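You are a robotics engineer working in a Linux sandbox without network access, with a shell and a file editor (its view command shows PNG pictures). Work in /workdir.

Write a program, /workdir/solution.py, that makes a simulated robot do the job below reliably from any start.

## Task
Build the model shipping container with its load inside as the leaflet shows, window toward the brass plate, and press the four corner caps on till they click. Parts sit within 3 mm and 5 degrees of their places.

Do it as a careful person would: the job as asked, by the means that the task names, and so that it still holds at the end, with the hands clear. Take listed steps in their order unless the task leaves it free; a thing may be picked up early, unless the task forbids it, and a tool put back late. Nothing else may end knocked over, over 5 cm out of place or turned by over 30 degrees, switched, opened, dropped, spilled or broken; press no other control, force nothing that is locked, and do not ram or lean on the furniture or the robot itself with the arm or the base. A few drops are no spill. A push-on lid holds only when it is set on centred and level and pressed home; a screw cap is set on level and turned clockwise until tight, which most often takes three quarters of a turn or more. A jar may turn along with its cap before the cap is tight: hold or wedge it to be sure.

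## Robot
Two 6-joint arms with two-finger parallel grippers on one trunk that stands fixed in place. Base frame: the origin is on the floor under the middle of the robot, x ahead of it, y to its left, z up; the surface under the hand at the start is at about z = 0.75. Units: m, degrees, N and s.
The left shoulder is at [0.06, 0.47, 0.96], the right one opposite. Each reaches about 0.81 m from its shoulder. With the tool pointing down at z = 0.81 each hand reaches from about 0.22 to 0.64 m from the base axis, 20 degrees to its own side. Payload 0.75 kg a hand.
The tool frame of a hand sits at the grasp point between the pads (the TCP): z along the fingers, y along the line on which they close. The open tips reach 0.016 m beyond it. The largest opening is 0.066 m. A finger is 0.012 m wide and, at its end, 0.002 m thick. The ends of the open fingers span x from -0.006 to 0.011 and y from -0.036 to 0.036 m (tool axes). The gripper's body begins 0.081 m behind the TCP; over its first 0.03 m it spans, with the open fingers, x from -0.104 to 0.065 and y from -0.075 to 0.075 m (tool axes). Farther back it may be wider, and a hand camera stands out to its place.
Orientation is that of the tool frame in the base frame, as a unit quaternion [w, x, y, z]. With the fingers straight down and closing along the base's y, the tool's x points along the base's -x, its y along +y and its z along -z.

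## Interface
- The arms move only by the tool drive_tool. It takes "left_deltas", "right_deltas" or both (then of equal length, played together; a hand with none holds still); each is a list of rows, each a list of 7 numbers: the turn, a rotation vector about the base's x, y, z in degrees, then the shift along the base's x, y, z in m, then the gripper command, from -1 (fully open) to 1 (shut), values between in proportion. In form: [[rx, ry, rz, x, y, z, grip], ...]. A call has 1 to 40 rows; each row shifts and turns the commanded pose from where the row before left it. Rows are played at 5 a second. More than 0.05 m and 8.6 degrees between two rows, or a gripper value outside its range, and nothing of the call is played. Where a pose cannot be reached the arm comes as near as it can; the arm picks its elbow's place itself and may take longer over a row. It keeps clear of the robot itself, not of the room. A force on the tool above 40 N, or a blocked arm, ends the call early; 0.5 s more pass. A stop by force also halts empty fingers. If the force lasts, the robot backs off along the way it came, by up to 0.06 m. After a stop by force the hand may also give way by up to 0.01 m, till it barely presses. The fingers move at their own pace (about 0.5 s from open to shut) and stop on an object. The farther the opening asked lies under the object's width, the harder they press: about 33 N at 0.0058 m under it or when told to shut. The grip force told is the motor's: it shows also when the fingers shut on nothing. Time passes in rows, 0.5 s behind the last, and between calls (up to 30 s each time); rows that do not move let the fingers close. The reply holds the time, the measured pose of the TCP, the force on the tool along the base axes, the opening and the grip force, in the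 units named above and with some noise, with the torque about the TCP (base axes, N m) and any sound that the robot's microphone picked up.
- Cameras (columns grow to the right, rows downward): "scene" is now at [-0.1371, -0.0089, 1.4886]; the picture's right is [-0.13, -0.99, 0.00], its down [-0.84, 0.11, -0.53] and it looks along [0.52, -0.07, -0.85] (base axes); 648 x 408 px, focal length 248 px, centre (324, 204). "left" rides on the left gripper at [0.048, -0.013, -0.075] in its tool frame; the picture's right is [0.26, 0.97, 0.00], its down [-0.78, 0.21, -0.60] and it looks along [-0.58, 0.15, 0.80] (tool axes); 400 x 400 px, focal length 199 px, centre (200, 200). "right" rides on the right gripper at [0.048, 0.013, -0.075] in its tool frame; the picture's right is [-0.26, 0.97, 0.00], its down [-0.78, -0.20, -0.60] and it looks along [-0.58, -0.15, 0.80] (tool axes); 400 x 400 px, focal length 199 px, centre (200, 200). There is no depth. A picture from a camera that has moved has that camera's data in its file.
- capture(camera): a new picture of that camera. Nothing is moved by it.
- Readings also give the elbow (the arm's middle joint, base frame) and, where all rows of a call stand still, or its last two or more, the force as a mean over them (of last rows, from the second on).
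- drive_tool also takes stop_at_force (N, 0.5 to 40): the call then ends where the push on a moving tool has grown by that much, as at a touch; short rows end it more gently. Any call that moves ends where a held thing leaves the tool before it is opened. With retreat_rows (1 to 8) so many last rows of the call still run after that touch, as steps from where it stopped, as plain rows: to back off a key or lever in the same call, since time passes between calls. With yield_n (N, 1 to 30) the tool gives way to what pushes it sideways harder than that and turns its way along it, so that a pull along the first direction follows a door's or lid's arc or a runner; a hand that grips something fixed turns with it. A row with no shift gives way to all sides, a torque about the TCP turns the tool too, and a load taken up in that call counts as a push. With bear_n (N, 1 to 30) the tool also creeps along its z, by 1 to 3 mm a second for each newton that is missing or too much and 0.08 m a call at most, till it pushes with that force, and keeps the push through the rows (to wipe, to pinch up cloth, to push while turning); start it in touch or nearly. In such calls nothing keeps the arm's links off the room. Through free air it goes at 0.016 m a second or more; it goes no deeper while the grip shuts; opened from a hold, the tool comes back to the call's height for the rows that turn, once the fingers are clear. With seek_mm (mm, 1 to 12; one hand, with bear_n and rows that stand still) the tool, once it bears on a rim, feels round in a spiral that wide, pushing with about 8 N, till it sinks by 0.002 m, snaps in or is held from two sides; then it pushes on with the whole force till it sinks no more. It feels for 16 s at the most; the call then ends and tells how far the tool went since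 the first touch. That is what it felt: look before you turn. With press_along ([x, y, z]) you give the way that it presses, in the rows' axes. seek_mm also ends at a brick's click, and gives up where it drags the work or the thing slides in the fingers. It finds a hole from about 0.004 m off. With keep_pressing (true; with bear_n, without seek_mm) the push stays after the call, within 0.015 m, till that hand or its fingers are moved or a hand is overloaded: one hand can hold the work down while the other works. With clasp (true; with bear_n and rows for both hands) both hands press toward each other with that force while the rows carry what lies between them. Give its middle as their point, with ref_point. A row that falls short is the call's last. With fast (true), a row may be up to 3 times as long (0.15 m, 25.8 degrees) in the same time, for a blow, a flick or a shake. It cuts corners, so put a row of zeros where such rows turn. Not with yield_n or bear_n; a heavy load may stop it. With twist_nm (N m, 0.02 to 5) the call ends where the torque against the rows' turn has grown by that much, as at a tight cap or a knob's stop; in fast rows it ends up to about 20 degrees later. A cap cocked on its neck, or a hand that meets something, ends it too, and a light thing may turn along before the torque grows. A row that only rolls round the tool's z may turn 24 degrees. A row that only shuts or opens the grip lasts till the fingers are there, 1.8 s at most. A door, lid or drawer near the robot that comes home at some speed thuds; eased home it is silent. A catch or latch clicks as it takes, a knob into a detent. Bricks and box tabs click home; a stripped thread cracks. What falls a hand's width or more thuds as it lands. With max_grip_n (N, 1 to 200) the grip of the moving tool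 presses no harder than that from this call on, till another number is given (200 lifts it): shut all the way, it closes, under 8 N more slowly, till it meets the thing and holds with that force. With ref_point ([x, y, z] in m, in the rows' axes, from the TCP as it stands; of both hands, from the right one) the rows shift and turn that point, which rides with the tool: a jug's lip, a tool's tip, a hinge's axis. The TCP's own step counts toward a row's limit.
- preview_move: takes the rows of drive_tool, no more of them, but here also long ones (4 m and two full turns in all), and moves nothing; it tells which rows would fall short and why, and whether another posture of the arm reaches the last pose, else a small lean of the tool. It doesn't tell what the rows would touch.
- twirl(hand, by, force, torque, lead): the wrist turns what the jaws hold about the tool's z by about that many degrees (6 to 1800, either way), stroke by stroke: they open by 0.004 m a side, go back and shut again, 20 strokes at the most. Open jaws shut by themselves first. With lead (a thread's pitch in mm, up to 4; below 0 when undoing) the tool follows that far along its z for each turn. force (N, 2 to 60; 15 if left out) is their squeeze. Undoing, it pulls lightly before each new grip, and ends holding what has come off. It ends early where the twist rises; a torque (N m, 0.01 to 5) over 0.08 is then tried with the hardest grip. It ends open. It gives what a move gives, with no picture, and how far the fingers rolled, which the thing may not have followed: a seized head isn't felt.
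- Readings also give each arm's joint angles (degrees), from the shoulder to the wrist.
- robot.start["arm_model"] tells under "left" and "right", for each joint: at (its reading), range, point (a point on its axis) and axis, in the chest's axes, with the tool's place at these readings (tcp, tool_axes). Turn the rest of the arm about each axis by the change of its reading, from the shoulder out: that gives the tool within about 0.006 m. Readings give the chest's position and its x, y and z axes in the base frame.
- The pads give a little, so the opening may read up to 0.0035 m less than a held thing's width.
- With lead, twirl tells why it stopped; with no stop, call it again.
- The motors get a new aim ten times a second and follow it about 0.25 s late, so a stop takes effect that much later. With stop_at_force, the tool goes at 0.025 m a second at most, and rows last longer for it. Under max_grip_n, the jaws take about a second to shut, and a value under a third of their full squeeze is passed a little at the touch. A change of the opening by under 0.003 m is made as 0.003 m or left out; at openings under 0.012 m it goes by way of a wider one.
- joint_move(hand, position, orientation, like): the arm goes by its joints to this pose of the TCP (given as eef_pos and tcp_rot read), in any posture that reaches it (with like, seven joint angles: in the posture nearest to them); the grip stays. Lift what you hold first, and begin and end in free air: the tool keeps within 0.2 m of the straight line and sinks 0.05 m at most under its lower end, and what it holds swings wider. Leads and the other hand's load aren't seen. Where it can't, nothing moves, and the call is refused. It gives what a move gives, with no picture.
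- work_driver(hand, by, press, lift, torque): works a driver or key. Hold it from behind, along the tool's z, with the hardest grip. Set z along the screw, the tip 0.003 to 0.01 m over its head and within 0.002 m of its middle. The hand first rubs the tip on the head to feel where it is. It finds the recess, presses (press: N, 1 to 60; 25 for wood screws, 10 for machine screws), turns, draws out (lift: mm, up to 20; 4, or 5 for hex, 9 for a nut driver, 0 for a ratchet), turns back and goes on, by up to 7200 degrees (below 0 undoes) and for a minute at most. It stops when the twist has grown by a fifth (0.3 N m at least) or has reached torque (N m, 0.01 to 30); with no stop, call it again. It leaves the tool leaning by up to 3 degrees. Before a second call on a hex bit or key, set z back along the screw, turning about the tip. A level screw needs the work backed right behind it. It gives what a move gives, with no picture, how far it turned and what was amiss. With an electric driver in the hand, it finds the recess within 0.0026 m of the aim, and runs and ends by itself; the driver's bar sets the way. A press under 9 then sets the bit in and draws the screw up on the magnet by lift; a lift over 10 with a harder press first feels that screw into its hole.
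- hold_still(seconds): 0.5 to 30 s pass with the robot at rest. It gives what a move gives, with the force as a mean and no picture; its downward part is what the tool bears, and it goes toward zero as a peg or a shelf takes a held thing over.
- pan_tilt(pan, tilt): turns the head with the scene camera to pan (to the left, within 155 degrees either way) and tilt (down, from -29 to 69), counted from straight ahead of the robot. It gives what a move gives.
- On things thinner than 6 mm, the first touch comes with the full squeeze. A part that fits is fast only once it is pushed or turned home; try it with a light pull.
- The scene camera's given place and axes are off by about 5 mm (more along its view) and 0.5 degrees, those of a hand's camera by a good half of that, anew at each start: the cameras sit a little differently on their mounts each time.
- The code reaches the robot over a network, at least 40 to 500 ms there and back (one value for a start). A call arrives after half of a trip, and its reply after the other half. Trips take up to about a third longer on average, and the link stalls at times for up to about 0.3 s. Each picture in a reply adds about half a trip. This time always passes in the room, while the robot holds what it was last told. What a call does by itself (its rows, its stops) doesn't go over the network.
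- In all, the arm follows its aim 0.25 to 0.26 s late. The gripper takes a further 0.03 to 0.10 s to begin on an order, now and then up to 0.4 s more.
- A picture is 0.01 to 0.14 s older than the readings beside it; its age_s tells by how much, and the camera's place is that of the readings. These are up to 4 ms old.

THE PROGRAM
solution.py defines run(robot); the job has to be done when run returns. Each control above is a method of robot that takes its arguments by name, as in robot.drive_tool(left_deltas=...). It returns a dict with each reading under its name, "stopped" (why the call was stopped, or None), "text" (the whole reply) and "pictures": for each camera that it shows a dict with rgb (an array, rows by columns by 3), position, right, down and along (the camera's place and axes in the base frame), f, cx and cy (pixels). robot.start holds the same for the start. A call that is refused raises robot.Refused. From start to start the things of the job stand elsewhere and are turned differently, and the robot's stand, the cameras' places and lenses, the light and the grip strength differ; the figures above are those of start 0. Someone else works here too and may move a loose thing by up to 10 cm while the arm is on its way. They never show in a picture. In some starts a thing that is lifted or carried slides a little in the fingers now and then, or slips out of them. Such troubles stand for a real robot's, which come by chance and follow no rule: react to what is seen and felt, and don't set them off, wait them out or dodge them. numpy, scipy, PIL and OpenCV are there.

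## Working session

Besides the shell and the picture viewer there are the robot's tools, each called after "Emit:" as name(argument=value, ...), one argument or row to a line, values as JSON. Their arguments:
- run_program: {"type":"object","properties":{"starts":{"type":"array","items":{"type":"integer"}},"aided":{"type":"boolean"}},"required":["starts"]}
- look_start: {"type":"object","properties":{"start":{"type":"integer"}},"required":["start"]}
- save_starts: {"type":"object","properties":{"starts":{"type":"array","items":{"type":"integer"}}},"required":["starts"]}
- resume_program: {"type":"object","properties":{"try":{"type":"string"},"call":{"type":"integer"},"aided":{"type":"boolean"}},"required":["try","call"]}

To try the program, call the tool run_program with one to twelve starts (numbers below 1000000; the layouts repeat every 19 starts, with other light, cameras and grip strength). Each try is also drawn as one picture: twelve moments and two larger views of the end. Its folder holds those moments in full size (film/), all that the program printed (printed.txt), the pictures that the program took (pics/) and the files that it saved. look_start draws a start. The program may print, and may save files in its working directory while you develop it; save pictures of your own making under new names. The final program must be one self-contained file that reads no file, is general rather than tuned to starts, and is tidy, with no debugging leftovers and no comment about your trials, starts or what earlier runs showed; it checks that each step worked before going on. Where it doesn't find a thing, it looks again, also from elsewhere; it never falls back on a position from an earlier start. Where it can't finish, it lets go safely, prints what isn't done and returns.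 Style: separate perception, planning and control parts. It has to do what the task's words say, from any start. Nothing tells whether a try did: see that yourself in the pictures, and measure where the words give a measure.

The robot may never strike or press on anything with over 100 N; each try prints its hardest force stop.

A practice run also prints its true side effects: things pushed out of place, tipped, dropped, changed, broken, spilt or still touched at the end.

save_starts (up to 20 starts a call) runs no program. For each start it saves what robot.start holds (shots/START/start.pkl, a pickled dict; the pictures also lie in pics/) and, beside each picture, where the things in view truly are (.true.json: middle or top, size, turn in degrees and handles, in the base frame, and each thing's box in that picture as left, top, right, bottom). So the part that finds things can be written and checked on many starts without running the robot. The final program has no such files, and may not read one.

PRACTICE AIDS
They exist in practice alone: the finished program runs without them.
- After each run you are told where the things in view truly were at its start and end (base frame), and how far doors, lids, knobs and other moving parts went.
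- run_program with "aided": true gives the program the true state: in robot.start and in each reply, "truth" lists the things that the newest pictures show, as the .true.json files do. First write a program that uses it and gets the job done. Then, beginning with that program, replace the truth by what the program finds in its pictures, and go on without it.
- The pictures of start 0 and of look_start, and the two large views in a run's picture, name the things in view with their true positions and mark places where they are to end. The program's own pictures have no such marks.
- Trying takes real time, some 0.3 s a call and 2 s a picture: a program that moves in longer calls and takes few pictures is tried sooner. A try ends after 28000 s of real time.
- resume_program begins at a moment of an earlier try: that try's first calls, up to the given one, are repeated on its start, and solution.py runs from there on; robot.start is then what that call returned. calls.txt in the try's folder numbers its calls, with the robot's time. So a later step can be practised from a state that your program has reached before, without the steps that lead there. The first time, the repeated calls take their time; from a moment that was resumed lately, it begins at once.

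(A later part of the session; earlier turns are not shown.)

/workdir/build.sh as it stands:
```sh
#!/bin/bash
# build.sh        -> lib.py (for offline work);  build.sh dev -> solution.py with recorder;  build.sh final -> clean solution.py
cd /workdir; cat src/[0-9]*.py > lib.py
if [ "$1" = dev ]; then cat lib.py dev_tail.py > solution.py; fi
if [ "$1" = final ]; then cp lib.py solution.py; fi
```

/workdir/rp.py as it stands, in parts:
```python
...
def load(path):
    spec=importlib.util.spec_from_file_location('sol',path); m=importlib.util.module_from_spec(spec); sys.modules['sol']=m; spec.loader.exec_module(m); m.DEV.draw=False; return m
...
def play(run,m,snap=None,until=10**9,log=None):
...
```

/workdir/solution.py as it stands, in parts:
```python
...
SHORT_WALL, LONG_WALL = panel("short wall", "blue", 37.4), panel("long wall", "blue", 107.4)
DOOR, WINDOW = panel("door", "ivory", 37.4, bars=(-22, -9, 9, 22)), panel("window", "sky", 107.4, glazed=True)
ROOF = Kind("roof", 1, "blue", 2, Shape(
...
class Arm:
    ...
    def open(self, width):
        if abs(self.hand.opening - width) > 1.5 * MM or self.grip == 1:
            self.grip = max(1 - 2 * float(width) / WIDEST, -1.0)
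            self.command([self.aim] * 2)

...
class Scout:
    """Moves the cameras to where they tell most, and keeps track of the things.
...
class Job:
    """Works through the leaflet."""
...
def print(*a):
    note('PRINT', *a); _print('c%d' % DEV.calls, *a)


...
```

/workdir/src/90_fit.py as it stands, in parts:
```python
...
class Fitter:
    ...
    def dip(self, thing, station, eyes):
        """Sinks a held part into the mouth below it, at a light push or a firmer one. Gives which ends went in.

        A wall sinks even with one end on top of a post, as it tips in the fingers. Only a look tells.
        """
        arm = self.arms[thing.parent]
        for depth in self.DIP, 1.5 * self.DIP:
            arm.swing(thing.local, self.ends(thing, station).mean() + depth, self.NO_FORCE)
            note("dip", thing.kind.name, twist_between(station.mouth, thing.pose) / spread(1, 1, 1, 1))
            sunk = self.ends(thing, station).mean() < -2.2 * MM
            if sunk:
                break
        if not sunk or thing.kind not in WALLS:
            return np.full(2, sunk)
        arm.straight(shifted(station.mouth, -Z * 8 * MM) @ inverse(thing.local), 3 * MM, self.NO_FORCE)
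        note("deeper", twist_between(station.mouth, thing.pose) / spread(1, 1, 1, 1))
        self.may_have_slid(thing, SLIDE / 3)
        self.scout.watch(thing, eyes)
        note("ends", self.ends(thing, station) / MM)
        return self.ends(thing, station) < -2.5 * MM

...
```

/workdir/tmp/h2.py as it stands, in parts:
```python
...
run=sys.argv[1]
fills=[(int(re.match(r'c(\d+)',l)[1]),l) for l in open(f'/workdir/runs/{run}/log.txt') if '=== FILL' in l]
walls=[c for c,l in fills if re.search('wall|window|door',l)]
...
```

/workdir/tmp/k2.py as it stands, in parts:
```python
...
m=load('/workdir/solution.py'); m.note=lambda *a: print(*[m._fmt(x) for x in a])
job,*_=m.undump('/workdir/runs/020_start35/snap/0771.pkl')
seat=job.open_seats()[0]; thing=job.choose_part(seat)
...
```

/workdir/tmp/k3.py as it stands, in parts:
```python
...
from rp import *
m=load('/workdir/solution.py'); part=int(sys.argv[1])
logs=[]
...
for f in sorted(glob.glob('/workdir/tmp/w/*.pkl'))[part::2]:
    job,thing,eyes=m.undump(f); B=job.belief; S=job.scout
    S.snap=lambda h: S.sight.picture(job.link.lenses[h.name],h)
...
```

```bash
cd /workdir && sed -i 's/self.ends(thing, station) < -2.5 \* MM/self.ends(thing, station) < -3 * MM/' src/90_fit.py && ./build.sh dev && cat rp.py && cat src/65_find.py
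```

```text
"""replay a recorded run through the solution.py that made it (or another file)"""
import os; os.environ['OMP_NUM_THREADS']='1'
import pickle, sys, numpy as np, cv2, importlib.util
np.set_printoptions(suppress=True,linewidth=220,precision=2)
def stream(run):
    out=[]; f=open(f'/workdir/runs/{run}/stream.pkl','rb')
    while True:
        try: out.append(pickle.load(f))
        except EOFError: return out
def load(path):
    spec=importlib.util.spec_from_file_location('sol',path); m=importlib.util.module_from_spec(spec); sys.modules['sol']=m; spec.loader.exec_module(m); m.DEV.draw=False; return m
class Done(BaseException): pass
def pic(p): return dict(p,rgb=cv2.imdecode(p['rgb'],-1))
class Replay:
    class Refused(Exception): pass
    def __init__(self,S,m,until=10**9): self.S={s[0]:s for s in S}; self.m=m; self.start=S[0][3]; self.until=until
    def __getattr__(self,control):
        def call(**kw):
            n=self.m.DEV.calls
            if n>self.until or n not in self.S: raise Done()
            _,c,k,r,t=self.S[n]
            if c!=control: print('diverged at',n,c,control); raise Done()
            return dict(r,pictures={a:pic(p) for a,p in r['pictures'].items()})
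        return call
def play(run,m,snap=None,until=10**9,log=None):
    S=stream(run); robot=m.Recorder(Replay(S,m,until)); m.DEV.log=log; m.snapshot=lambda job:None
    try:
        if snap:
            job,m.DEV.calls,m.DEV.pics,m.RANDOM.bit_generator.state=m.undump(f'/workdir/runs/{run}/snap/{snap:04d}.pkl',robot); m.DEV.job=job
        else:
            job=m.DEV.job=m.Job(robot); job.prepare()
        job.build()
    except Done: pass
    return job


# ======================================================================================
# Perception: finding the things
# ======================================================================================

def flat_poses(spots, yaws):
    """Level poses at each of the spots with each of the yaws."""
    poses = np.tile(np.eye(4), (len(spots), len(yaws), 1, 1))
    poses[:, :, :3, :3], poses[:, :, :3, 3] = about(2, np.asarray(yaws, float)), np.asarray(spots)[:, None]
    return poses.reshape(-1, 4, 4)


def ground(belief, points, skip=None):
    """The height of what lies under each point: the table, a board, the plinth or a broad part."""
    heights = np.full(len(points), TABLE)
    for thing in belief.things:
        if thing.kind in (BOARD, PLINTH, PALLET, BIN, ROOF) and thing is not skip and thing.pose[2, 2] > 0.995:
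            local = apply(inverse(thing.pose), points)[:, :2]
            for low, high in [] if isinstance(thing.parent, Hand) else thing.solid.boxes:
                if (high - low)[:2].max() > 10 * MM:
                    under = ((local >= low[:2]) & (local <= high[:2])).all(1)
                    heights = np.maximum(heights, under * (thing.pose[2, 3] + high[2]))
    return heights


def overlap(kind, place, other):
    """Which share of a thing at that place would lie inside the other thing."""
    distances = other.solid.distance(apply(inverse(other.pose) @ place, kind.bulk))
    return np.mean(distances < (other.kind in PARTS) * 1.5 * MM)


class Finder:
    """Searches whole pictures for things that are not yet known."""

    AREA = np.mgrid[0.16:0.72:0.005, -0.7:0.66:0.005, TABLE:TABLE + 1].reshape(3, -1).T
    FAINT = 1.1

    def __init__(self, sight):
        self.sight, self.belief, self.seats = sight, sight.belief, []

    def area(self, spots=None, radius=0.0):
        """The points of the table, or those within the radius of one of the spots."""
        area = self.AREA[self.belief.table_room(self.AREA) > -5 * MM]
        return area if spots is None else area[cKDTree(spots[:, :2]).query(area[:, :2])[0] < radius]

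    def votes(self, pictures, colour, points, radius):
        """How much the pictures show that colour at each point, where no known thing explains it."""
        total, weights = np.zeros(len(points)), np.full(len(points), 0.3)
        for picture in pictures:
            shown = np.flatnonzero(picture.covers(points, 0))
            values, seen = picture.lookup(picture.colour(colour), points[shown])
            weight = seen / norm(points[shown] - picture.pose[:3, 3], 1)
            for alike, share in (True, 0), (False, values / 100):
                claimed = np.zeros_like(picture.free)
                for thing in self.belief.things:
                    if thing.kind in PARTS and alike == (thing.kind.colour == colour) and picture.covers(
                            thing.middle[None], radius)[0]:
                        outline = cv2.convexHull(np.int32(picture.project(apply(thing.pose, thing.shape.corners))))
                        cv2.fillConvexPoly(claimed, outline.clip(-9000, 9000), 1)
                weight = weight * np.where(picture.lookup(claimed, points[shown])[0], share, 1)
            total[shown] += weight * values / 100
            weights[shown] += weight
        return total / weights

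    def outline_table(self, pictures):
        """Takes the table to be the hull of the largest pale patch at its height."""
        rows = len(np.unique(self.AREA[:, 0]))
        pale = np.uint8(self.votes(pictures, "table", self.AREA, 0) > 0.55).reshape(rows, -1)
        labels = cv2.connectedComponents(cv2.morphologyEx(pale, cv2.MORPH_OPEN, np.ones((3, 3))))[1].ravel()
        if labels.any():
            patch = self.AREA[labels == np.bincount(labels)[1:].argmax() + 1]
            boards = [apply(board.pose, BOARD.shape.corners) for board in self.belief.all(BOARD)]
            self.belief.table_sides = ConvexHull(np.vstack([patch] + boards)[:, :2]).equations

    def plinth(self, picture):
        """The likeliest pose of the plinth in a picture, but for a half turn."""
        spots = np.mgrid[0.26:0.7:0.008, -0.34:0.29:0.008, TABLE:TABLE + 1].reshape(3, -1).T
        poses, blur = flat_poses(spots, np.arange(0, 180, 6) * DEG), 6 if picture.hand else 2.5
        merits, tries = merit([picture], PLINTH, poses, blur), []
        for _ in range(4):
            start = poses[merits.argmax()]
            tries.append(anneal([picture], PLINTH, start, np.diag(spread(0, 3, 5, 0)), blur, 100))
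            merits[norm(poses[:, :3, 3] - start[:3, 3], 1) < 15 * MM] = -1
        note("plinth", *[np.r_[worth, place[:2, 3], yaw_of(place) / DEG] for place, worth in tries])
        return max(tries, key=lambda item: item[1])[0]

    def wood_middle(self, scene, centre, side):
        """The middle of the wood that shows on one side of the centre."""
        ahead, aside, _ = (self.AREA - centre).T
        points = self.AREA[(np.abs(ahead) < 0.2) & (0.08 < aside * side) & (aside * side < 0.5)]
        weights = self.votes([scene], "wood", points, 0) ** 2 + 1e-3
        return weights @ points / weights.sum()

    def hints(self, scene, kind, count):
        """A few spots, well apart, where a picture of the whole table shows the colour of that kind."""
        spots, found = self.area(), []
        spots[:, 2] = ground(self.belief, spots) + min(kind.width, kind.height) / 2
        votes = self.votes([scene], kind.colour, spots, kind.shape.radius)
        while len(found) < count and votes.max() > 0.3:
            found.append(spots[votes.argmax()])
            votes[norm(spots - found[-1], 1) < 80 * MM] = 0
        return np.array(found)

    def guesses(self, pictures, kind, stance, area, count):
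        """The likeliest poses in that stance within the area, well apart from each other."""
        radius, found = kind.shape.radius, []
        spots = np.c_[area[:, :2], ground(self.belief, area)]
        if kind is BOARD or kind in WALLS:
            spots[:, 2] = TABLE if kind is BOARD else RACK_FLOOR
        votes = self.votes(pictures, kind.cue[0], spots + apply(stance, Z * kind.cue[1]), radius)
        period = 2 * np.pi / kind.folds if kind.folds else 1e-3
        period = period if stance[2, 2] ** 2 > 0.5 else np.pi if kind.reversible or kind is CAP else 2 * np.pi
        yaws = np.linspace(0, period, int(period * min(radius, 0.12) / (7 * MM)) + 1, endpoint=False)
        likely = (votes > np.clip(0.7 * votes.max(initial=0), 0.05, 0.45)) | (kind is BOARD)
        poses = flat_poses(spots[likely], yaws) @ stance
        merits = merit(pictures, kind, poses, 6 if kind is BOARD else 2.5)
        middles = poses[:, :3] @ np.r_[kind.shape.middle, 1]
        while len(found) < count and merits.max(initial=0) > 0.2:
            best = merits.argmax()
            clash = any(overlap(kind, poses[best], other) > 0.3 for other in self.belief.things)
            found += [] if clash else [poses[best]]
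            merits[norm(middles - middles[best], 1) < (8 * MM if clash else min(0.6 * radius, 20 * MM))] = 0
        return found

    def leanings(self, kind, place):
        """The pose, and one that leans on a board's edge if it lies across one."""
        middle = apply(place, kind.shape.middle)
        for board in self.belief.all(BOARD):
            local = apply(inverse(board.pose), middle)[:2]
            beyond = np.abs(local) - BOARD.shape.high[:2]
            if -8 * MM < beyond.max() < kind.shape.radius < 50 * MM:
                outward = board.pose[:3, beyond.argmax()] * np.sign(local[beyond.argmax()])
                lifted = np.r_[middle[:2], TABLE + 8 * MM + kind.height / 2]
                return [place, pose(lifted, rot(np.cross(Z, outward) * 21 * DEG)) @ shifted(place, -middle)]
        return [place]

    def best_pictures(self, pictures, kind, place, count):
        points = apply(place, kind.sketches[60][0][:, 0])
        worth = [picture.shows(points).sum() / norm(place[:3, 3] - picture.pose[:3, 3]) for picture in pictures]
        return [pictures[index] for index in np.argsort(worth)[::-1][:count] if worth[index] > 0]

    def candidates(self, pictures, kind, area, count, askew):
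        """Poses that fit the pictures, the best first and no two alike, each with its merit."""
        sigmas = spread(0, 2, 6, 0) if kind is BOARD else spread(1, 2, 4, 1) if kind in WALLS else spread(10, 5, 4, 3)
        guesses = [guess for stance in kind.stances for guess in self.guesses(pictures, kind, stance, area, count)]
        tries, kept = [], []
        for guess in guesses + [seat.place for seat in self.seats if seat.kind is kind and not seat.part]:
            chosen = self.best_pictures(pictures, kind, guess, 8 if kind.shape.radius > 0.1 else 4)
            starts = [(start, sigmas, 50) for start in self.leanings(kind, guess)]
            starts += [(shifted(guess, Z * 5 * MM), spread(22, 15, 5, 6), 200)] * askew
            tries += [anneal(chosen, kind, start, about_middle(kind, doubt), 4, size)[0]
                      for start, doubt, size in starts if chosen]
        merits = merit(pictures, kind, np.array(tries).reshape(-1, 4, 4), 1.6, 200)
        for index in np.argsort(-merits):
            steps = [inverse(place) @ tries[index] for place, _ in kept]
            if not any(norm(apply(step, kind.shape.middle) - kind.shape.middle) < 2.5 * MM and step[2, 2] > 0.99
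                       for step in steps):
                kept.append((tries[index], merits[index]))
        return kept

    def enter(self, pictures, kind, place, score):
        """Adds a thing to the belief and fits it to the pictures."""
        thing = self.belief.add(kind, place, spread(0.03, 1, 3, 0.3) if kind is BOARD else spread(2, 2, 1.5, 1.5))
        thing.worth = score + self.sight.refine(thing, self.best_pictures(pictures, kind, place, 6))
        return thing

    def find(self, pictures, kind, wanted, area, askew=False):
        """Adds up to so many things of that kind to the belief, and gives them; if askew, at any tilt."""
        for picture in pictures:
            self.sight.place(picture)
        rated, found, saved = [], [], self.belief.save()
        for place, score in self.candidates(pictures, kind, area, wanted + (9 if kind is BOARD else 3), askew):
            if len(rated) < 2 * wanted + 4 and self.is_free(kind, place):
                thing = self.enter(pictures, kind, place, score)
                rated.append((thing.worth - 0.08 * (abs(place[2, 2]) < 0.7 or place[2, 2] < 0), place, score))
                self.belief.restore(saved)
        for worth, place, score in sorted(rated, key=lambda item: -item[0]):
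            if len(found) < wanted and worth > self.FAINT * (kind is not BOARD) and self.is_free(kind, place):
                found.append(self.enter(pictures, kind, place, score))
                self.settle(found[-1], pictures)
                note("found", kind.name, score, found[-1].worth - score, found[-1].middle, tilt_of(found[-1].pose) / DEG)
        return found

    def is_free(self, kind, place):
        return all(overlap(kind, place, other) < 0.3 for other in self.belief.things)

    def settle(self, thing, pictures):
        """Tells a thing's top from its bottom, and uses that one which is nearly level must rest flat."""
        kind, upended = thing.kind, pose(Z * thing.kind.height, rot(Y * np.pi))
        if kind is BOARD:
            return
        if thing.pose[2, 2] < 0 if kind.reversible else kind is CAP and self.hole_on_top(thing, pictures):
            self.belief.reframe(thing, upended)
        if not kind.folds and abs(thing.pose[2, 2]) < 0.7:
            self.belief.reframe(thing, turn(Z * np.arctan2(-thing.pose[2, 1], -thing.pose[2, 0])))
        floor = RACK_FLOOR if kind in WALLS else ground(self.belief, thing.middle[None], thing)[0]
        flat = shifted(kind.resting(levelled(thing.pose)), np.r_[thing.middle[:2], floor])
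        turned, risen = norm(twist_between(thing.pose, flat)[:3]), abs((thing.pose - flat)[2, 3])
        if turned < (12 if kind is CAP else 6) * DEG and risen < 4 * MM:
            self.belief.pin(thing, flat, spread(1.5 if kind in WALLS else 0.1, 1000, 1000, 0.3))

    @staticmethod
    def hole_on_top(cap, pictures):
        """Whether the dark spot of a cap's hole shows on the end that is taken for its top."""
        evidence = 0
        ring = np.array([rot(Z * angle)[:, 0] for angle in np.arange(6) * np.pi / 3])
        for picture in pictures:
            eye = apply(inverse(cap.pose), picture.pose[:3, 3])
            sign, end = (1, CAP.height * Z) if eye[2] > 0 else (-1, 0 * Z)
            points = apply(cap.pose, end + np.vstack([0 * Z, ring * MM, ring * 5.5 * MM]))
            reds, seen = picture.lookup(picture.smooth()[..., 0], points)
            if seen.all() and picture.hand:
                evidence += sign * (0.75 - reds[:7].min() / np.median(reds[7:])) * (eye[2] / (eye @ eye)) ** 4
        return evidence > 0

    @staticmethod
    def brass_side(plinth, picture):
        """How strongly a picture says that the brass plate is on the plinth's +y side rather than its -y side."""
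        evidence = 0
        for side in -1, 1:
            face = np.array([(x, 66 * side, 6.6) for x in (-30, -15, 0, 15, 30, -115, -100, -85, 85, 100, 115)]) * MM
            sight = apply(inverse(plinth.pose), picture.pose[:3, 3]) - face[2]
            tints, seen = picture.lookup(picture.tints(), apply(plinth.pose, face))
            pixels = 12 * MM * picture.focal * side * sight[1] / (sight @ sight)
            if pixels > 1.5 and seen[:5].sum() > 2 and seen[5:].sum() > 2:
                yellow = tints[:, 0] - tints[:, 1]
                contrast = np.median(yellow[:5][seen[:5] > 0]) - np.median(yellow[5:][seen[5:] > 0])
                evidence += side * np.clip(contrast - 0.3, -0.3, 0.6) * min(pixels, 5)
        return evidence
```

```bash
cd /workdir && cat > tmp/k4.py <<'EOF'
"""survey replay with the new models: what is found for door and window"""
import sys,io,re; sys.path.insert(0,'/workdir')
from rp import *
for s in sys.argv[1:]:
    m=load('/workdir/solution.py'); log=io.StringIO(); run='020_start'+s
    m.Scout.refind=lambda self,t:None; m.Scout.search=lambda self,*a,**k:None; m.Job.build=lambda self:None
    job=play(run,m,log=log)
    old=[l for l in open(f'/workdir/runs/{run}/log.txt') if ' found ' in l]
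    for k in 'door','window':
        o=[l for l in old if 'found '+k in l][0]; n=[l for l in log.getvalue().splitlines() if 'found '+k in l]
        print(s,re.sub(' +',' ',o.split('found')[1].strip()),'| new',*[re.sub(' +',' ',x.split(k)[1]) for x in n],flush=True)
EOF
(timeout 570 python3 tmp/k4.py 31 33 34 35 36 37 > tmp/k4a.txt 2>&1 & timeout 570 python3 tmp/k4.py 38 40 44 47 48 51 > tmp/k4b.txt 2>&1; wait); cat tmp/k4a.txt tmp/k4b.txt
```

```text
31 door 0.701 0.877 [ 0.514 -0.285 0.796] 0.746 | new  0.665 0.644 [ 0.518 -0.284 0.796] 3.541
31 window 0.802 0.816 [ 0.572 -0.353 0.796] 0.128 | new  0.870 0.904 [ 0.572 -0.353 0.796] 0.122
33 door 0.795 0.447 [ 0.495 -0.178 0.794] 6.845 | new  0.708 0.504 [ 0.494 -0.179 0.792] 6.918
33 window 0.725 0.713 [ 0.538 -0.256 0.796] 2.726 | new  0.794 0.780 [ 0.538 -0.256 0.796] 3.257
34 door 0.688 0.852 [ 0.505 -0.275 0.796] 0.713 | new  0.625 0.823 [ 0.505 -0.276 0.796] 0.461
34 window 0.668 0.745 [ 0.554 -0.35 0.796] 0.540 | new  0.755 0.911 [ 0.554 -0.35 0.796] 0.192
35 door 0.727 0.601 [ 0.512 -0.218 0.796] 4.238 | new  0.622 0.843 [ 0.508 -0.218 0.796] 0.501
35 window 0.698 0.743 [ 0.555 -0.294 0.796] 3.023 | new  0.767 0.917 [ 0.556 -0.294 0.796] 1.045
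36 door 0.841 0.579 [ 0.503 -0.328 0.796] 2.729 | new  0.779 0.571 [ 0.504 -0.328 0.796] 2.358
36 window 0.800 0.755 [ 0.55 -0.403 0.796] 2.994 | new  0.897 0.858 [ 0.549 -0.404 0.796] 0.351
37 door 0.768 0.840 [ 0.463 -0.325 0.796] 0.468 | new  0.681 0.803 [ 0.463 -0.325 0.796] 0.382
37 window 0.708 0.762 [ 0.511 -0.399 0.797] 3.043 | new  0.796 0.857 [ 0.512 -0.399 0.797] 2.918
38 door 0.801 0.925 [ 0.508 -0.277 0.796] 0.021 | new  0.755 0.843 [ 0.508 -0.277 0.796] 0.137
38 window 0.756 0.735 [ 0.558 -0.352 0.796] 0.650 | new  0.829 0.876 [ 0.558 -0.352 0.796] 0.268
40 door 0.837 0.606 [ 0.511 -0.171 0.795] 3.751 | new  0.768 0.654 [ 0.51 -0.169 0.797] 3.135
40 window 0.684 0.785 [ 0.56 -0.245 0.796] 2.361 | new  0.757 0.898 [ 0.561 -0.245 0.796] 2.181
44 door 0.702 0.841 [ 0.452 -0.375 0.796] 0.827 | new  0.656 0.805 [ 0.452 -0.375 0.796] 0.591
44 window 0.763 0.765 [ 0.502 -0.45 0.796] 0.626 | new  0.829 0.878 [ 0.502 -0.45 0.796] 0.294
47 door 0.869 0.823 [ 0.508 -0.373 0.796] 0.368 | new  0.795 0.754 [ 0.509 -0.373 0.796] 0.237
47 window 0.828 0.710 [ 0.56 -0.446 0.797] 1.595 | new  0.894 0.820 [ 0.56 -0.447 0.796] 0.216
48 door 0.826 0.809 [ 0.506 -0.17 0.796] 0.350 | new  0.734 0.739 [ 0.506 -0.169 0.796] 0.528
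48 window 0.832 0.792 [ 0.558 -0.243 0.797] 1.844 | new  0.850 0.868 [ 0.558 -0.242 0.797] 1.878
51 door 0.884 0.949 [ 0.509 -0.276 0.796] 0.111 | new  0.833 0.857 [ 0.51 -0.275 0.796] 0.182
51 window 0.757 0.839 [ 0.561 -0.35 0.796] 3.056 | new  0.832 0.929 [ 0.56 -0.35 0.796] 0.658
```

```bash
cd /workdir && sed 's/, bars=(-22, -9, 9, 22))/)/' solution.py > tmp/nobars.py && sed -e "s#/workdir/solution.py#/workdir/tmp/nobars.py#" -e "s/B=job.belief; S=job.scout/B=job.belief; S=job.scout\n    if thing.kind.name!='door': continue/" tmp/k3.py > tmp/k3n.py && (python3 tmp/k3n.py 0 > tmp/k3a.txt & python3 tmp/k3n.py 1 > tmp/k3b.txt; wait); cat tmp/k3a.txt tmp/k3b.txt | sort > tmp/k3n.txt; python3 - <<'EOF'
import re,numpy as np
def rd(f):
    d={}
    for l in open(f):
        if ' door ' in l:
            v=[float(x) for x in re.findall(r'-?\d+\.\d+',l[8:])]; d[l[:7]]=v
    return d
a,b=rd('/workdir/tmp/k3.txt'),rd('/workdir/tmp/k3n.txt')
for k in a:
    f=lambda v:'%.2f %.2f piv %4.1f x %4.1f z %4.1f  re %.1f %.1f %.1f'%(v[1],v[2],v[5],v[6],v[7],*[max(abs(v[8+3*i]),abs(v[9+3*i]),v[10+3*i]) for i in range(3)])
    print(k,f(a[k]),' || ',f(b[k]))
EOF
```

```text
31_0541 1.68 0.95 piv  0.1 x  0.4 z -0.0  re 0.1 1.7 0.1  ||  1.63 0.92 piv  0.1 x  0.3 z -0.1  re 0.5 0.1 1.7
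31_0545 1.69 0.96 piv  0.0 x  0.0 z  0.0  re 0.1 1.5 1.6  ||  1.59 0.92 piv -0.0 x  0.0 z  0.0  re 0.3 0.1 1.5
34_0515 1.66 0.91 piv  0.3 x -0.2 z -0.2  re 0.1 0.1 0.1  ||  1.41 0.78 piv  0.3 x -0.4 z  1.2  re 0.3 0.1 0.7
34_0523 1.60 0.87 piv -0.2 x -0.1 z  0.1  re 0.3 0.4 0.4  ||  1.45 0.79 piv -0.2 x -0.1 z  0.0  re 0.7 0.6 0.6
34_0531 1.60 0.90 piv -0.1 x -0.0 z  0.1  re 0.4 0.6 0.6  ||  1.47 0.84 piv -0.1 x -0.0 z  0.1  re 0.4 0.7 0.7
34_0543 1.62 0.88 piv -0.4 x -0.1 z  0.2  re 0.1 0.1 0.2  ||  1.45 0.78 piv -0.4 x -0.2 z  0.1  re 0.7 0.1 0.1
34_0551 1.64 0.89 piv -0.1 x -0.0 z  0.0  re 0.2 0.3 0.3  ||  1.47 0.80 piv -0.1 x -0.0 z  0.0  re 0.6 0.3 0.3
35_0577 1.73 0.88 piv  1.7 x  1.1 z -1.4  re 1.7 1.6 1.0  ||  1.55 0.77 piv  2.0 x  1.2 z -1.4  re 1.5 1.5 1.4
35_0585 1.72 0.88 piv  0.0 x  0.0 z  0.1  re 0.5 0.1 0.5  ||  1.55 0.79 piv  0.0 x  0.0 z  0.0  re 1.8 1.6 0.4
35_0589 1.70 0.88 piv -0.0 x  0.0 z  0.0  re 0.9 0.2 0.8  ||  1.53 0.80 piv -0.0 x  0.0 z  0.0  re 1.6 1.4 0.3
36_0595 1.82 0.94 piv -0.2 x  0.4 z -0.2  re 0.0 0.1 0.1  ||  1.69 0.87 piv -0.3 x  0.5 z -0.2  re 0.7 0.0 0.0
36_0601 1.87 0.95 piv -0.2 x -0.0 z  0.2  re 0.8 0.8 0.8  ||  1.71 0.89 piv -0.1 x  0.0 z  0.2  re 1.1 1.1 1.1
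36_0607 1.87 0.94 piv -0.1 x -0.0 z  0.1  re 0.7 0.7 0.7  ||  1.71 0.89 piv -0.1 x -0.0 z  0.1  re 0.9 0.3 0.2
37_0700 1.75 0.94 piv -0.3 x  0.0 z  0.5  re 0.7 0.7 0.7  ||  1.60 0.88 piv -0.2 x  0.0 z  0.5  re 0.8 0.1 0.8
37_0708 1.76 0.94 piv -0.2 x -0.0 z  0.1  re 0.6 0.6 0.6  ||  1.57 0.87 piv -0.1 x -0.0 z  0.1  re 0.7 0.7 0.7
38_0554 1.64 0.84 piv  0.0 x  0.1 z  0.0  re 1.0 0.2 1.4  ||  1.41 0.71 piv  0.2 x  0.1 z -0.2  re 1.1 0.8 1.4
38_0562 1.65 0.86 piv -0.1 x  0.0 z  0.3  re 1.3 0.2 2.2  ||  1.47 0.76 piv -0.1 x  0.0 z  0.3  re 1.0 0.1 2.2
38_0570 1.62 0.84 piv -0.0 x  0.0 z  0.1  re 1.7 0.5 2.1  ||  1.47 0.75 piv -0.0 x  0.0 z  0.1  re 0.7 0.6 2.2
40_0569 1.50 0.84 piv -1.0 x -0.0 z  0.2  re 1.3 0.1 0.3  ||  1.36 0.76 piv -1.0 x -0.0 z  0.2  re 2.4 0.1 0.5
40_0574 1.45 0.75 piv -0.5 x -0.1 z  0.3  re 1.2 2.1 1.8  ||  1.62 0.87 piv -0.4 x -0.1 z  0.3  re 1.0 2.3 1.1
40_0582 1.35 0.65 piv -0.3 x -0.0 z  0.2  re 1.3 2.1 1.0  ||  1.48 0.77 piv -0.3 x -0.0 z  0.2  re 1.1 1.9 0.9
40_0590 1.35 0.66 piv -3.2 x  1.5 z  0.6  re 0.7 2.6 2.6  ||  1.47 0.77 piv -0.3 x -0.0 z  0.1  re 1.5 1.6 1.6
44_0634 1.79 0.94 piv  0.5 x  0.3 z -0.4  re 0.1 0.1 0.1  ||  1.64 0.87 piv  0.5 x  0.3 z -0.4  re 0.6 0.1 0.1
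44_0642 1.80 0.93 piv  0.0 x -0.0 z  0.1  re 0.1 0.1 0.1  ||  1.63 0.87 piv  0.0 x -0.0 z  0.1  re 0.7 0.1 0.1
44_0650 1.80 0.92 piv -0.0 x -0.0 z  0.0  re 0.1 0.1 0.1  ||  1.65 0.86 piv -0.0 x -0.0 z  0.1  re 0.7 0.1 0.1
48_0609 1.74 0.93 piv -0.2 x  0.3 z  1.0  re 0.9 0.8 0.8  ||  1.58 0.83 piv -0.3 x  0.3 z  1.0  re 1.5 0.1 0.7
48_0616 1.63 0.88 piv  0.1 x  0.0 z -0.1  re 1.3 1.0 1.4  ||  1.45 0.75 piv -0.0 x  1.1 z -0.6  re 0.9 0.0 0.0
48_0620 1.73 0.93 piv  0.0 x  0.0 z  0.1  re 0.1 0.1 0.2  ||  1.60 0.88 piv -0.0 x  0.0 z  0.1  re 0.8 0.1 0.1
48_0632 1.72 0.93 piv -0.2 x -0.0 z  0.3  re 0.1 0.1 0.1  ||  1.58 0.87 piv -0.2 x -0.0 z  0.3  re 1.3 0.2 0.2
48_0638 1.74 0.93 piv  0.0 x -0.0 z  0.1  re 0.1 0.1 0.1  ||  1.59 0.87 piv -0.0 x -0.0 z  0.1  re 0.6 0.2 0.2
51_0708 1.93 0.94 piv  0.4 x  0.9 z -0.3  re 0.1 0.0 0.1  ||  1.83 0.90 piv  0.3 x  1.0 z -0.4  re 0.1 0.0 0.1
51_0716 1.82 0.92 piv  0.0 x -0.0 z  0.1  re 0.1 0.1 2.0  ||  1.69 0.85 piv  0.0 x -0.0 z  0.2  re 1.9 0.0 0.1
```

```bash
cd /workdir && cat simbatch.sh; timeout 575 ./simbatch.sh s21 "0.06 0.1 0.1" 3 0 5 7 14
```

```text
#!/bin/bash
# simbatch.sh out "slip slide move" seed layouts...
cd /workdir; out=$1; p=$2; seed=$3; shift 3; cp solution.py tmp/sol_$out.py; : > tmp/$out.txt
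printf "%s\n" "$@" | SOL=/workdir/tmp/sol_$out.py xargs -P ${PAR:-2} -I{} sh -c "nice python3 sim.py {} $seed $p > tmp/$out.{}.part 2>&1; cat tmp/$out.{}.part >> tmp/$out.txt; rm tmp/$out.{}.part"
```

```bash
cd /workdir && cut -c1-220 tmp/s21.txt | head -70
```

```text
== s0_3 OK calls 767 pics 234 clock 1959.3 cpu 146
   c143 MOVED pallet 0.016
   c414 SLIDE post [0.43 0.16 0.93]
   c584 SLIDE door [ 0.51 -0.28  0.94]
   c621 HIT left hand/post 2.2 mm
   c631 HIT left hand/post 3.6 mm
   c642 HIT right hand/post 3.9 mm
   c652 HIT right hand/post 4.0 mm
== s5_3 OK calls 761 pics 229 clock 1961.5 cpu 163
   c162 SLIP pallet [0.29 0.06 0.93]
   c162 lies [0.309 0.058 0.771] 0.000
   c163 Trouble: the left arm was stopped (the held thing left the tool).
   c186 SLIDE pallet [0.306 0.232 0.782]
   c356 SLIDE post [0.42 0.24 0.92]
   c426 MOVED post 0.057
   c592 HIT right hand/post 1.8 mm
   c603 HIT left hand/post 2.5 mm
   c603 HIT left hand/post 6.6 mm
   c613 HIT right hand/post 6.5 mm
   c613 HIT right hand/plinth 3.7 mm
   c613 HIT right hand/door 3.2 mm
   c623 HIT left hand/plinth 3.5 mm
   c623 HIT left hand/long wall 2.8 mm
   c623 HIT left hand/post 9.4 mm
   c624 HIT left hand/post 3.3 mm
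   c660 SLIDE cap [ 0.37 -0.47  0.9 ]
== s14_3 OK calls 766 pics 228 clock 1991.3 cpu 142
   c164 SLIDE pallet [0.48 0.15 0.91]
   c170 MOVED drum 0.031
   c350 SLIP post [0.36 0.08 0.94]
   c350 lies [0.411 0.138 0.759] 90.000
   c351 Trouble: the left arm was stopped (the held thing left the tool).
   c399 SLIDE post [ 0.52 -0.09  0.94]
   c583 HIT right hand/post 2.8 mm
   c593 HIT left hand/post 1.8 mm
   c594 HIT left hand/post 3.1 mm
   c604 HIT right hand/post 7.0 mm
   c604 HIT right hand/plinth 3.8 mm
   c604 HIT right hand/window 3.2 mm
   c614 HIT left hand/post 4.3 mm
   c724 SLIDE cap [ 0.44 -0.45  0.92]
== s7_3 FAILED 1 left (bin) calls 869 pics 269 clock 2256.8 cpu 184
   c95 MOVED pallet 0.103
   c178 SLIDE pallet [0.338 0.338 0.79 ]
   c343 SLIP bin [ 0.3  -0.03  0.86]
   c343 lies [0.377 0.068 0.767] 180.000
   c344 Trouble: the right arm was stopped (the held thing left the tool).
   c380 SLIDE bin [0.38 0.07 0.85]
   c407 SLIP post [0.48 0.35 0.83]
   c407 lies [0.47  0.47  0.759] 90.000
   c408 Trouble: the left arm was stopped (the held thing left the tool).
   c597 SLIDE long wall [ 0.61 -0.35  0.87]
   c687 HIT right hand/post 2.1 mm
   c697 HIT left hand/post 3.6 mm
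   c707 HIT right hand/post 1.9 mm
   c707 HIT right hand/post 6.0 mm
   c708 HIT right hand/post 3.1 mm
   c718 HIT left hand/plinth 1.6 mm
   c718 HIT left hand/long wall 1.9 mm
   c718 HIT left hand/post 7.7 mm
   c781 SLIDE cap [0.27 0.03 0.9 ]
   c786 Trying again, as the cap has slid in the fingers.
   c803 HIT left hand/roof 1.6 mm
```

```bash
cd /workdir && ls -dt sims/* tmp/s7* 2>/dev/null | head -3; grep -n "log" sim.py | head; 
```

```text
1:"""sim.py layout seed [slip slide move] : my own rough stand-in for the robot, to test the program's logic offline"""
93:    def log(s,*a): s.events.append('c%d '%m.DEV.calls+' '.join(map(m._fmt,a))); m.note('SIM',*a)
168:        if depth>s.warned.get((what,m.DEV.calls//6),.0015): s.warned[what,m.DEV.calls//6]=depth+.004; s.log('HIT',what,'%.1f mm'%(depth*1e3))
183:            if h>.012 or h<-.5 or s.clash(o) or o.kind in WALLS or (o.kind is POST and 12*DEG<tilt_of(P)<45*DEG): s.log('FELL',o.kind.name,h); s.drop(o,.015)
206:                if o.latched: s.log('BAD pulled a latched cap')
223:                s.log('MOVED',o.kind.name,norm((o.pose-old)[:3,3]))
230:            if a.force>40: a.cmd=a.chain.tool(a.q); s.log('FORCE',a.force); return s.reply('the force passed its limit')
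232:                o,fate,a.fate=a.held,a.fate,None; s.log(fate.upper(),o.kind.name,o.middle)
236:                    a.held=None; a.open=0.; o.put(None,o.pose); s.drop(o,.025); s.log('lies',o.middle,tilt_of(o.pose)/DEG); a.cmd=a.chain.tool(a.q); return s.reply('the held thing left the tool')
```

```bash
cd /workdir && tail -32 sim.py | cut -c1-240; ls -d */ ; 
```

```text
        if len(rows)>8 and not a.held and a.rod is None and m.DEV.calls>45 and s.moves<1 and s.rng.random()<s.p[2]:
            end=a.pose[:3,3]+np.sum([r[3:6] for r in rows],0); o=min([o for o in s.things if o.parent is None and o.kind is not BOARD and o.kind not in WALLS],key=lambda o:norm(o.middle-end))
            if norm(o.middle-end)<.12 and norm(o.middle-a.pose[:3,3])>.15:
                old=o.pose; s.moves+=1
                if o is s.plinth:
                    for n in range(99):
                        o.local=nudge(old,s.rng.normal(0,1,6)*spread(0,8,45,0)*(1-n/98))
                        if not s.clash(o): break
                else: s.drop(o,.045,True)
                s.log('MOVED',o.kind.name,norm((o.pose-old)[:3,3]))
        a.wob=s.rng.normal(0,1,6)*Arm.SCATTER*.6*(np.abs(np.array(rows)[:,:6]).sum()>0)+a.wob*(np.abs(np.array(rows)[:,:6]).sum()==0)
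        for n,r in enumerate(rows):
            new=pose(a.cmd[:3,3]+r[3:6],rot(np.array(r[:3])*DEG)@a.cmd[:3,:3]); k=1+int(norm(r[3:6])/.0015) if a.held and norm(r[3:6])<.013 else 1
            for j in range(k): s.step(a,blend(a.cmd,new,(j+1)/k))
            a.cmd=new; s.clock+=.2; s.fingers(a,r[6])
            if norm(r[:6])>0 and not(getattr(a,'soft',0)>=m.DEV.calls and n<2): s.hits(a)
            if a.force>40: a.cmd=a.chain.tool(a.q); s.log('FORCE',a.force); return s.reply('the force passed its limit')
            if a.held and a.fate and s.clock>a.t0+a.when and norm(r[:6])>0 and not a.held.seat:
                o,fate,a.fate=a.held,a.fate,None; s.log(fate.upper(),o.kind.name,o.middle)
                if fate=='slide':
                    pad=a.pose@pose(PADS); o.put(a,pad@pose(s.rng.normal(0,.002,3)*(1,0,1),rot(Y*s.rng.normal(0,8*DEG)))@inverse(pad)@o.pose)
                else:
                    a.held=None; a.open=0.; o.put(None,o.pose); s.drop(o,.025); s.log('lies',o.middle,tilt_of(o.pose)/DEG); a.cmd=a.chain.tool(a.q); return s.reply('the held thing left the tool')
        return s.reply()
if __name__=='__main__':
    layout,seed=int(sys.argv[1]),int(sys.argv[2]); p=list(map(float,sys.argv[3:6])); d='/workdir/runs/s%d_%d'%(layout,seed)
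    os.system(f'rm -rf {d}; mkdir -p {d}'); os.chdir(d); sim=Sim(layout,seed,*p); m.DEV.draw=bool(os.environ.get('DRAW')); out=[]; m._print=lambda *a: out.append(' '.join(map(str,a)))
    if not os.environ.get('DRAW'): m.pickle=type('P',(),dict(dump=lambda *a:0,Pickler=pickle.Pickler,Unpickler=pickle.Unpickler)); m.snapshot=lambda job:0
    m.run(sim); left=[t.kind.name for t in sim.seats if not t.part or (t.kind is CAP and not t.part.latched)]
    if left==['cap']: print([(t.part and (t.part.latched)) for t in sim.seats[-4:]],[(o.middle.round(3),round(tilt_of(o.pose)/DEG),o.latched) for o in sim.things if o.kind is CAP])
    L=sorted(out[:-1]+sim.events,key=lambda l:int(l.split()[0][1:]))
    print('== s%d_%d'%(layout,seed),'OK' if not left else 'FAILED %d left (%s)'%(len(left),left[0]),out[-1]); print('\n'.join('   '+(l if 'Traceback' in l or 'File' in l else l[:110]) for l in L if 'is built' not in l))
pics/
runs/
shots/
src/
src_017/
src_018/
src_020/
start0/
tmp/
```

```bash
cd /workdir && awk '{c=substr($1,2)+0} c>=330 && c<=460' runs/s7_3/log.txt | grep -vE "  saw|settled" | sed 's/  */ /g' | cut -c1-170 | head -50
```

```text
c333 p114 t857 seat drum [-0.01 0.023 0. 0.057 0.072 -0.176] -0.166
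c333 p114 t857 === FILL bin [-0.064 0. 0.058] plinth [ 0.364 -0.051 -0.323]
c333 p114 t857 plan direct 0.014
c333 p114 t857 move bin right [ 0.435 -0.345 0.778] 0.038 True
c341 p115 t885 shut 43.100
c343 p115 t887 SIM SLIP bin [ 0.3 -0.03 0.86]
c343 p115 t887 SIM lies [0.377 0.068 0.767] 180.000
c343 p115 t892 REPLY drive_tool the held thing left the tool 
c344 p115 t894 PRINT Trouble: the right arm was stopped (the held thing left the tool).
c356 p119 t926 found bin 0.930 0.737 [0.376 0.068 0.762] 0.271
c363 p122 t950 found bin 0.874 0.797 [0.376 0.068 0.766] 179.941
c363 p122 t950 plan by a stopover 11.161 inf [[ 0.5 -0.87 0. ] [ 0.42 0.59 0.77]]
c363 p122 t950 move bin left [0.376 0.068 0.766] 179.941 False
c373 p126 t978 found bin 0.953 0.656 [0.376 0.068 0.762] 0.494
c373 p126 t978 plan direct 0.464
c373 p126 t978 move bin left [0.376 0.068 0.762] 0.494 True
c378 p127 t994 shut 43.100
c380 p127 t997 SIM SLIDE bin [0.38 0.07 0.85]
c383 p129 t1010 reconsider bin 2 [0.87 0.4 ] [1.06 0.54] [11.85 0.11 0.07 -0.1 5.5 1.78]
c383 p129 t1010 lined up bin 2 [-11.7 0.05 -0.04 0.15 -5.85 -1.53] 2.289
c388 p131 t1026 reconsider bin 2 [1.19 0.57] [0.94 0.43] [-2.83 0.42 0.02 0.04 -0.52 2.21]
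c388 p131 t1026 lined up bin 2 [-0.047 -0.132 -0.02 -0.069 -0.266 0.324] 0.286
c392 p133 t1031 reconsider bin 2 [1.05 0.53] [0.85 0.45] [-2.93 0.39 -0.33 -0.06 -0.46 2.38]
c393 p133 t1035 dip bin [ 0.41 0.17 -0.16 -1.12 0.57 -4.42]
c398 p135 t1041 seat bin [-0.15 -0.02 0.06 -1.47 0.61 -0.17] -0.100
c398 p135 t1041 === FILL post [-0.113 -0.043 0.023] plinth [ 0.364 -0.051 -0.323]
c398 p135 t1041 plan direct 1.107
c398 p135 t1041 move post left [0.48 0.35 0.8 ] 0.048 True
c405 p136 t1063 shut 17.200
c407 p136 t1066 SIM SLIP post [0.48 0.35 0.83]
c407 p136 t1066 SIM lies [0.47 0.47 0.759] 90.000
c407 p136 t1067 REPLY drive_tool the held thing left the tool 
c408 p136 t1069 PRINT Trouble: the left arm was stopped (the held thing left the tool).
c420 p140 t1099 found post 0.895 0.775 [0.468 0.469 0.759] 89.992
c426 p143 t1118 found post 0.846 0.849 [0.468 0.469 0.759] 89.993
c426 p143 t1118 plan direct 4.181
c426 p143 t1118 move post left [0.468 0.469 0.759] 89.993 True
c429 p144 t1126 plan direct 4.145
c429 p144 t1126 move post left [0.468 0.469 0.759] 89.996 True
c434 p145 t1136 shut 17.200
c439 p147 t1152 reconsider post 2 [1.52 0.79] [1.4 0.78] [ 0.047 0.118 -0.555 -0.092 -0.218 -0.13 ]
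c439 p147 t1152 lined up post 2 [-0.02 -0.054 -0.174 -0.51 -0.043 -0.707] 2.900
c443 p149 t1157 track 0.839 [ 0.75 496. ] [ 0.69 494. ]
c443 p149 t1157 reconsider post 2 [1.55 0.8 ] [1.47 0.8 ] [-0.035 -0.055 -0.2 0.104 -0.007 0.143]
c444 p149 t1160 dip post [ 0.12 0.09 -0.12 -0.3 0.33 -2.97]
c446 p149 t1168 lower post 0 [-0.04 -0.09 -0.07 0.38 -0.17 61.29]
c447 p149 t1172 lower post 0 [-0.1 0.04 0.03 -0.04 -0.17 26.99]
c448 p149 t1175 lower post 0 [-0.07 -0.01 0.04 0.09 -0.1 1.11]
c451 p150 t1179 seat post [-0.024 -0.079 0.111 0.171 -0.04 0.033] 0.049
c451 p150 t1179 === FILL post [-0.113 0.043 0.023] plinth [ 0.364 -0.051 -0.323]
```

```bash
cd /workdir && ./build.sh dev && cp solution.py tmp/sol021.py && rm -rf src_021 && cp -r src src_021 && rm -rf runs/s*_3 && df -h . | tail -1
```

```text
/dev/vda        252G  9.3G   72G  12% /
```

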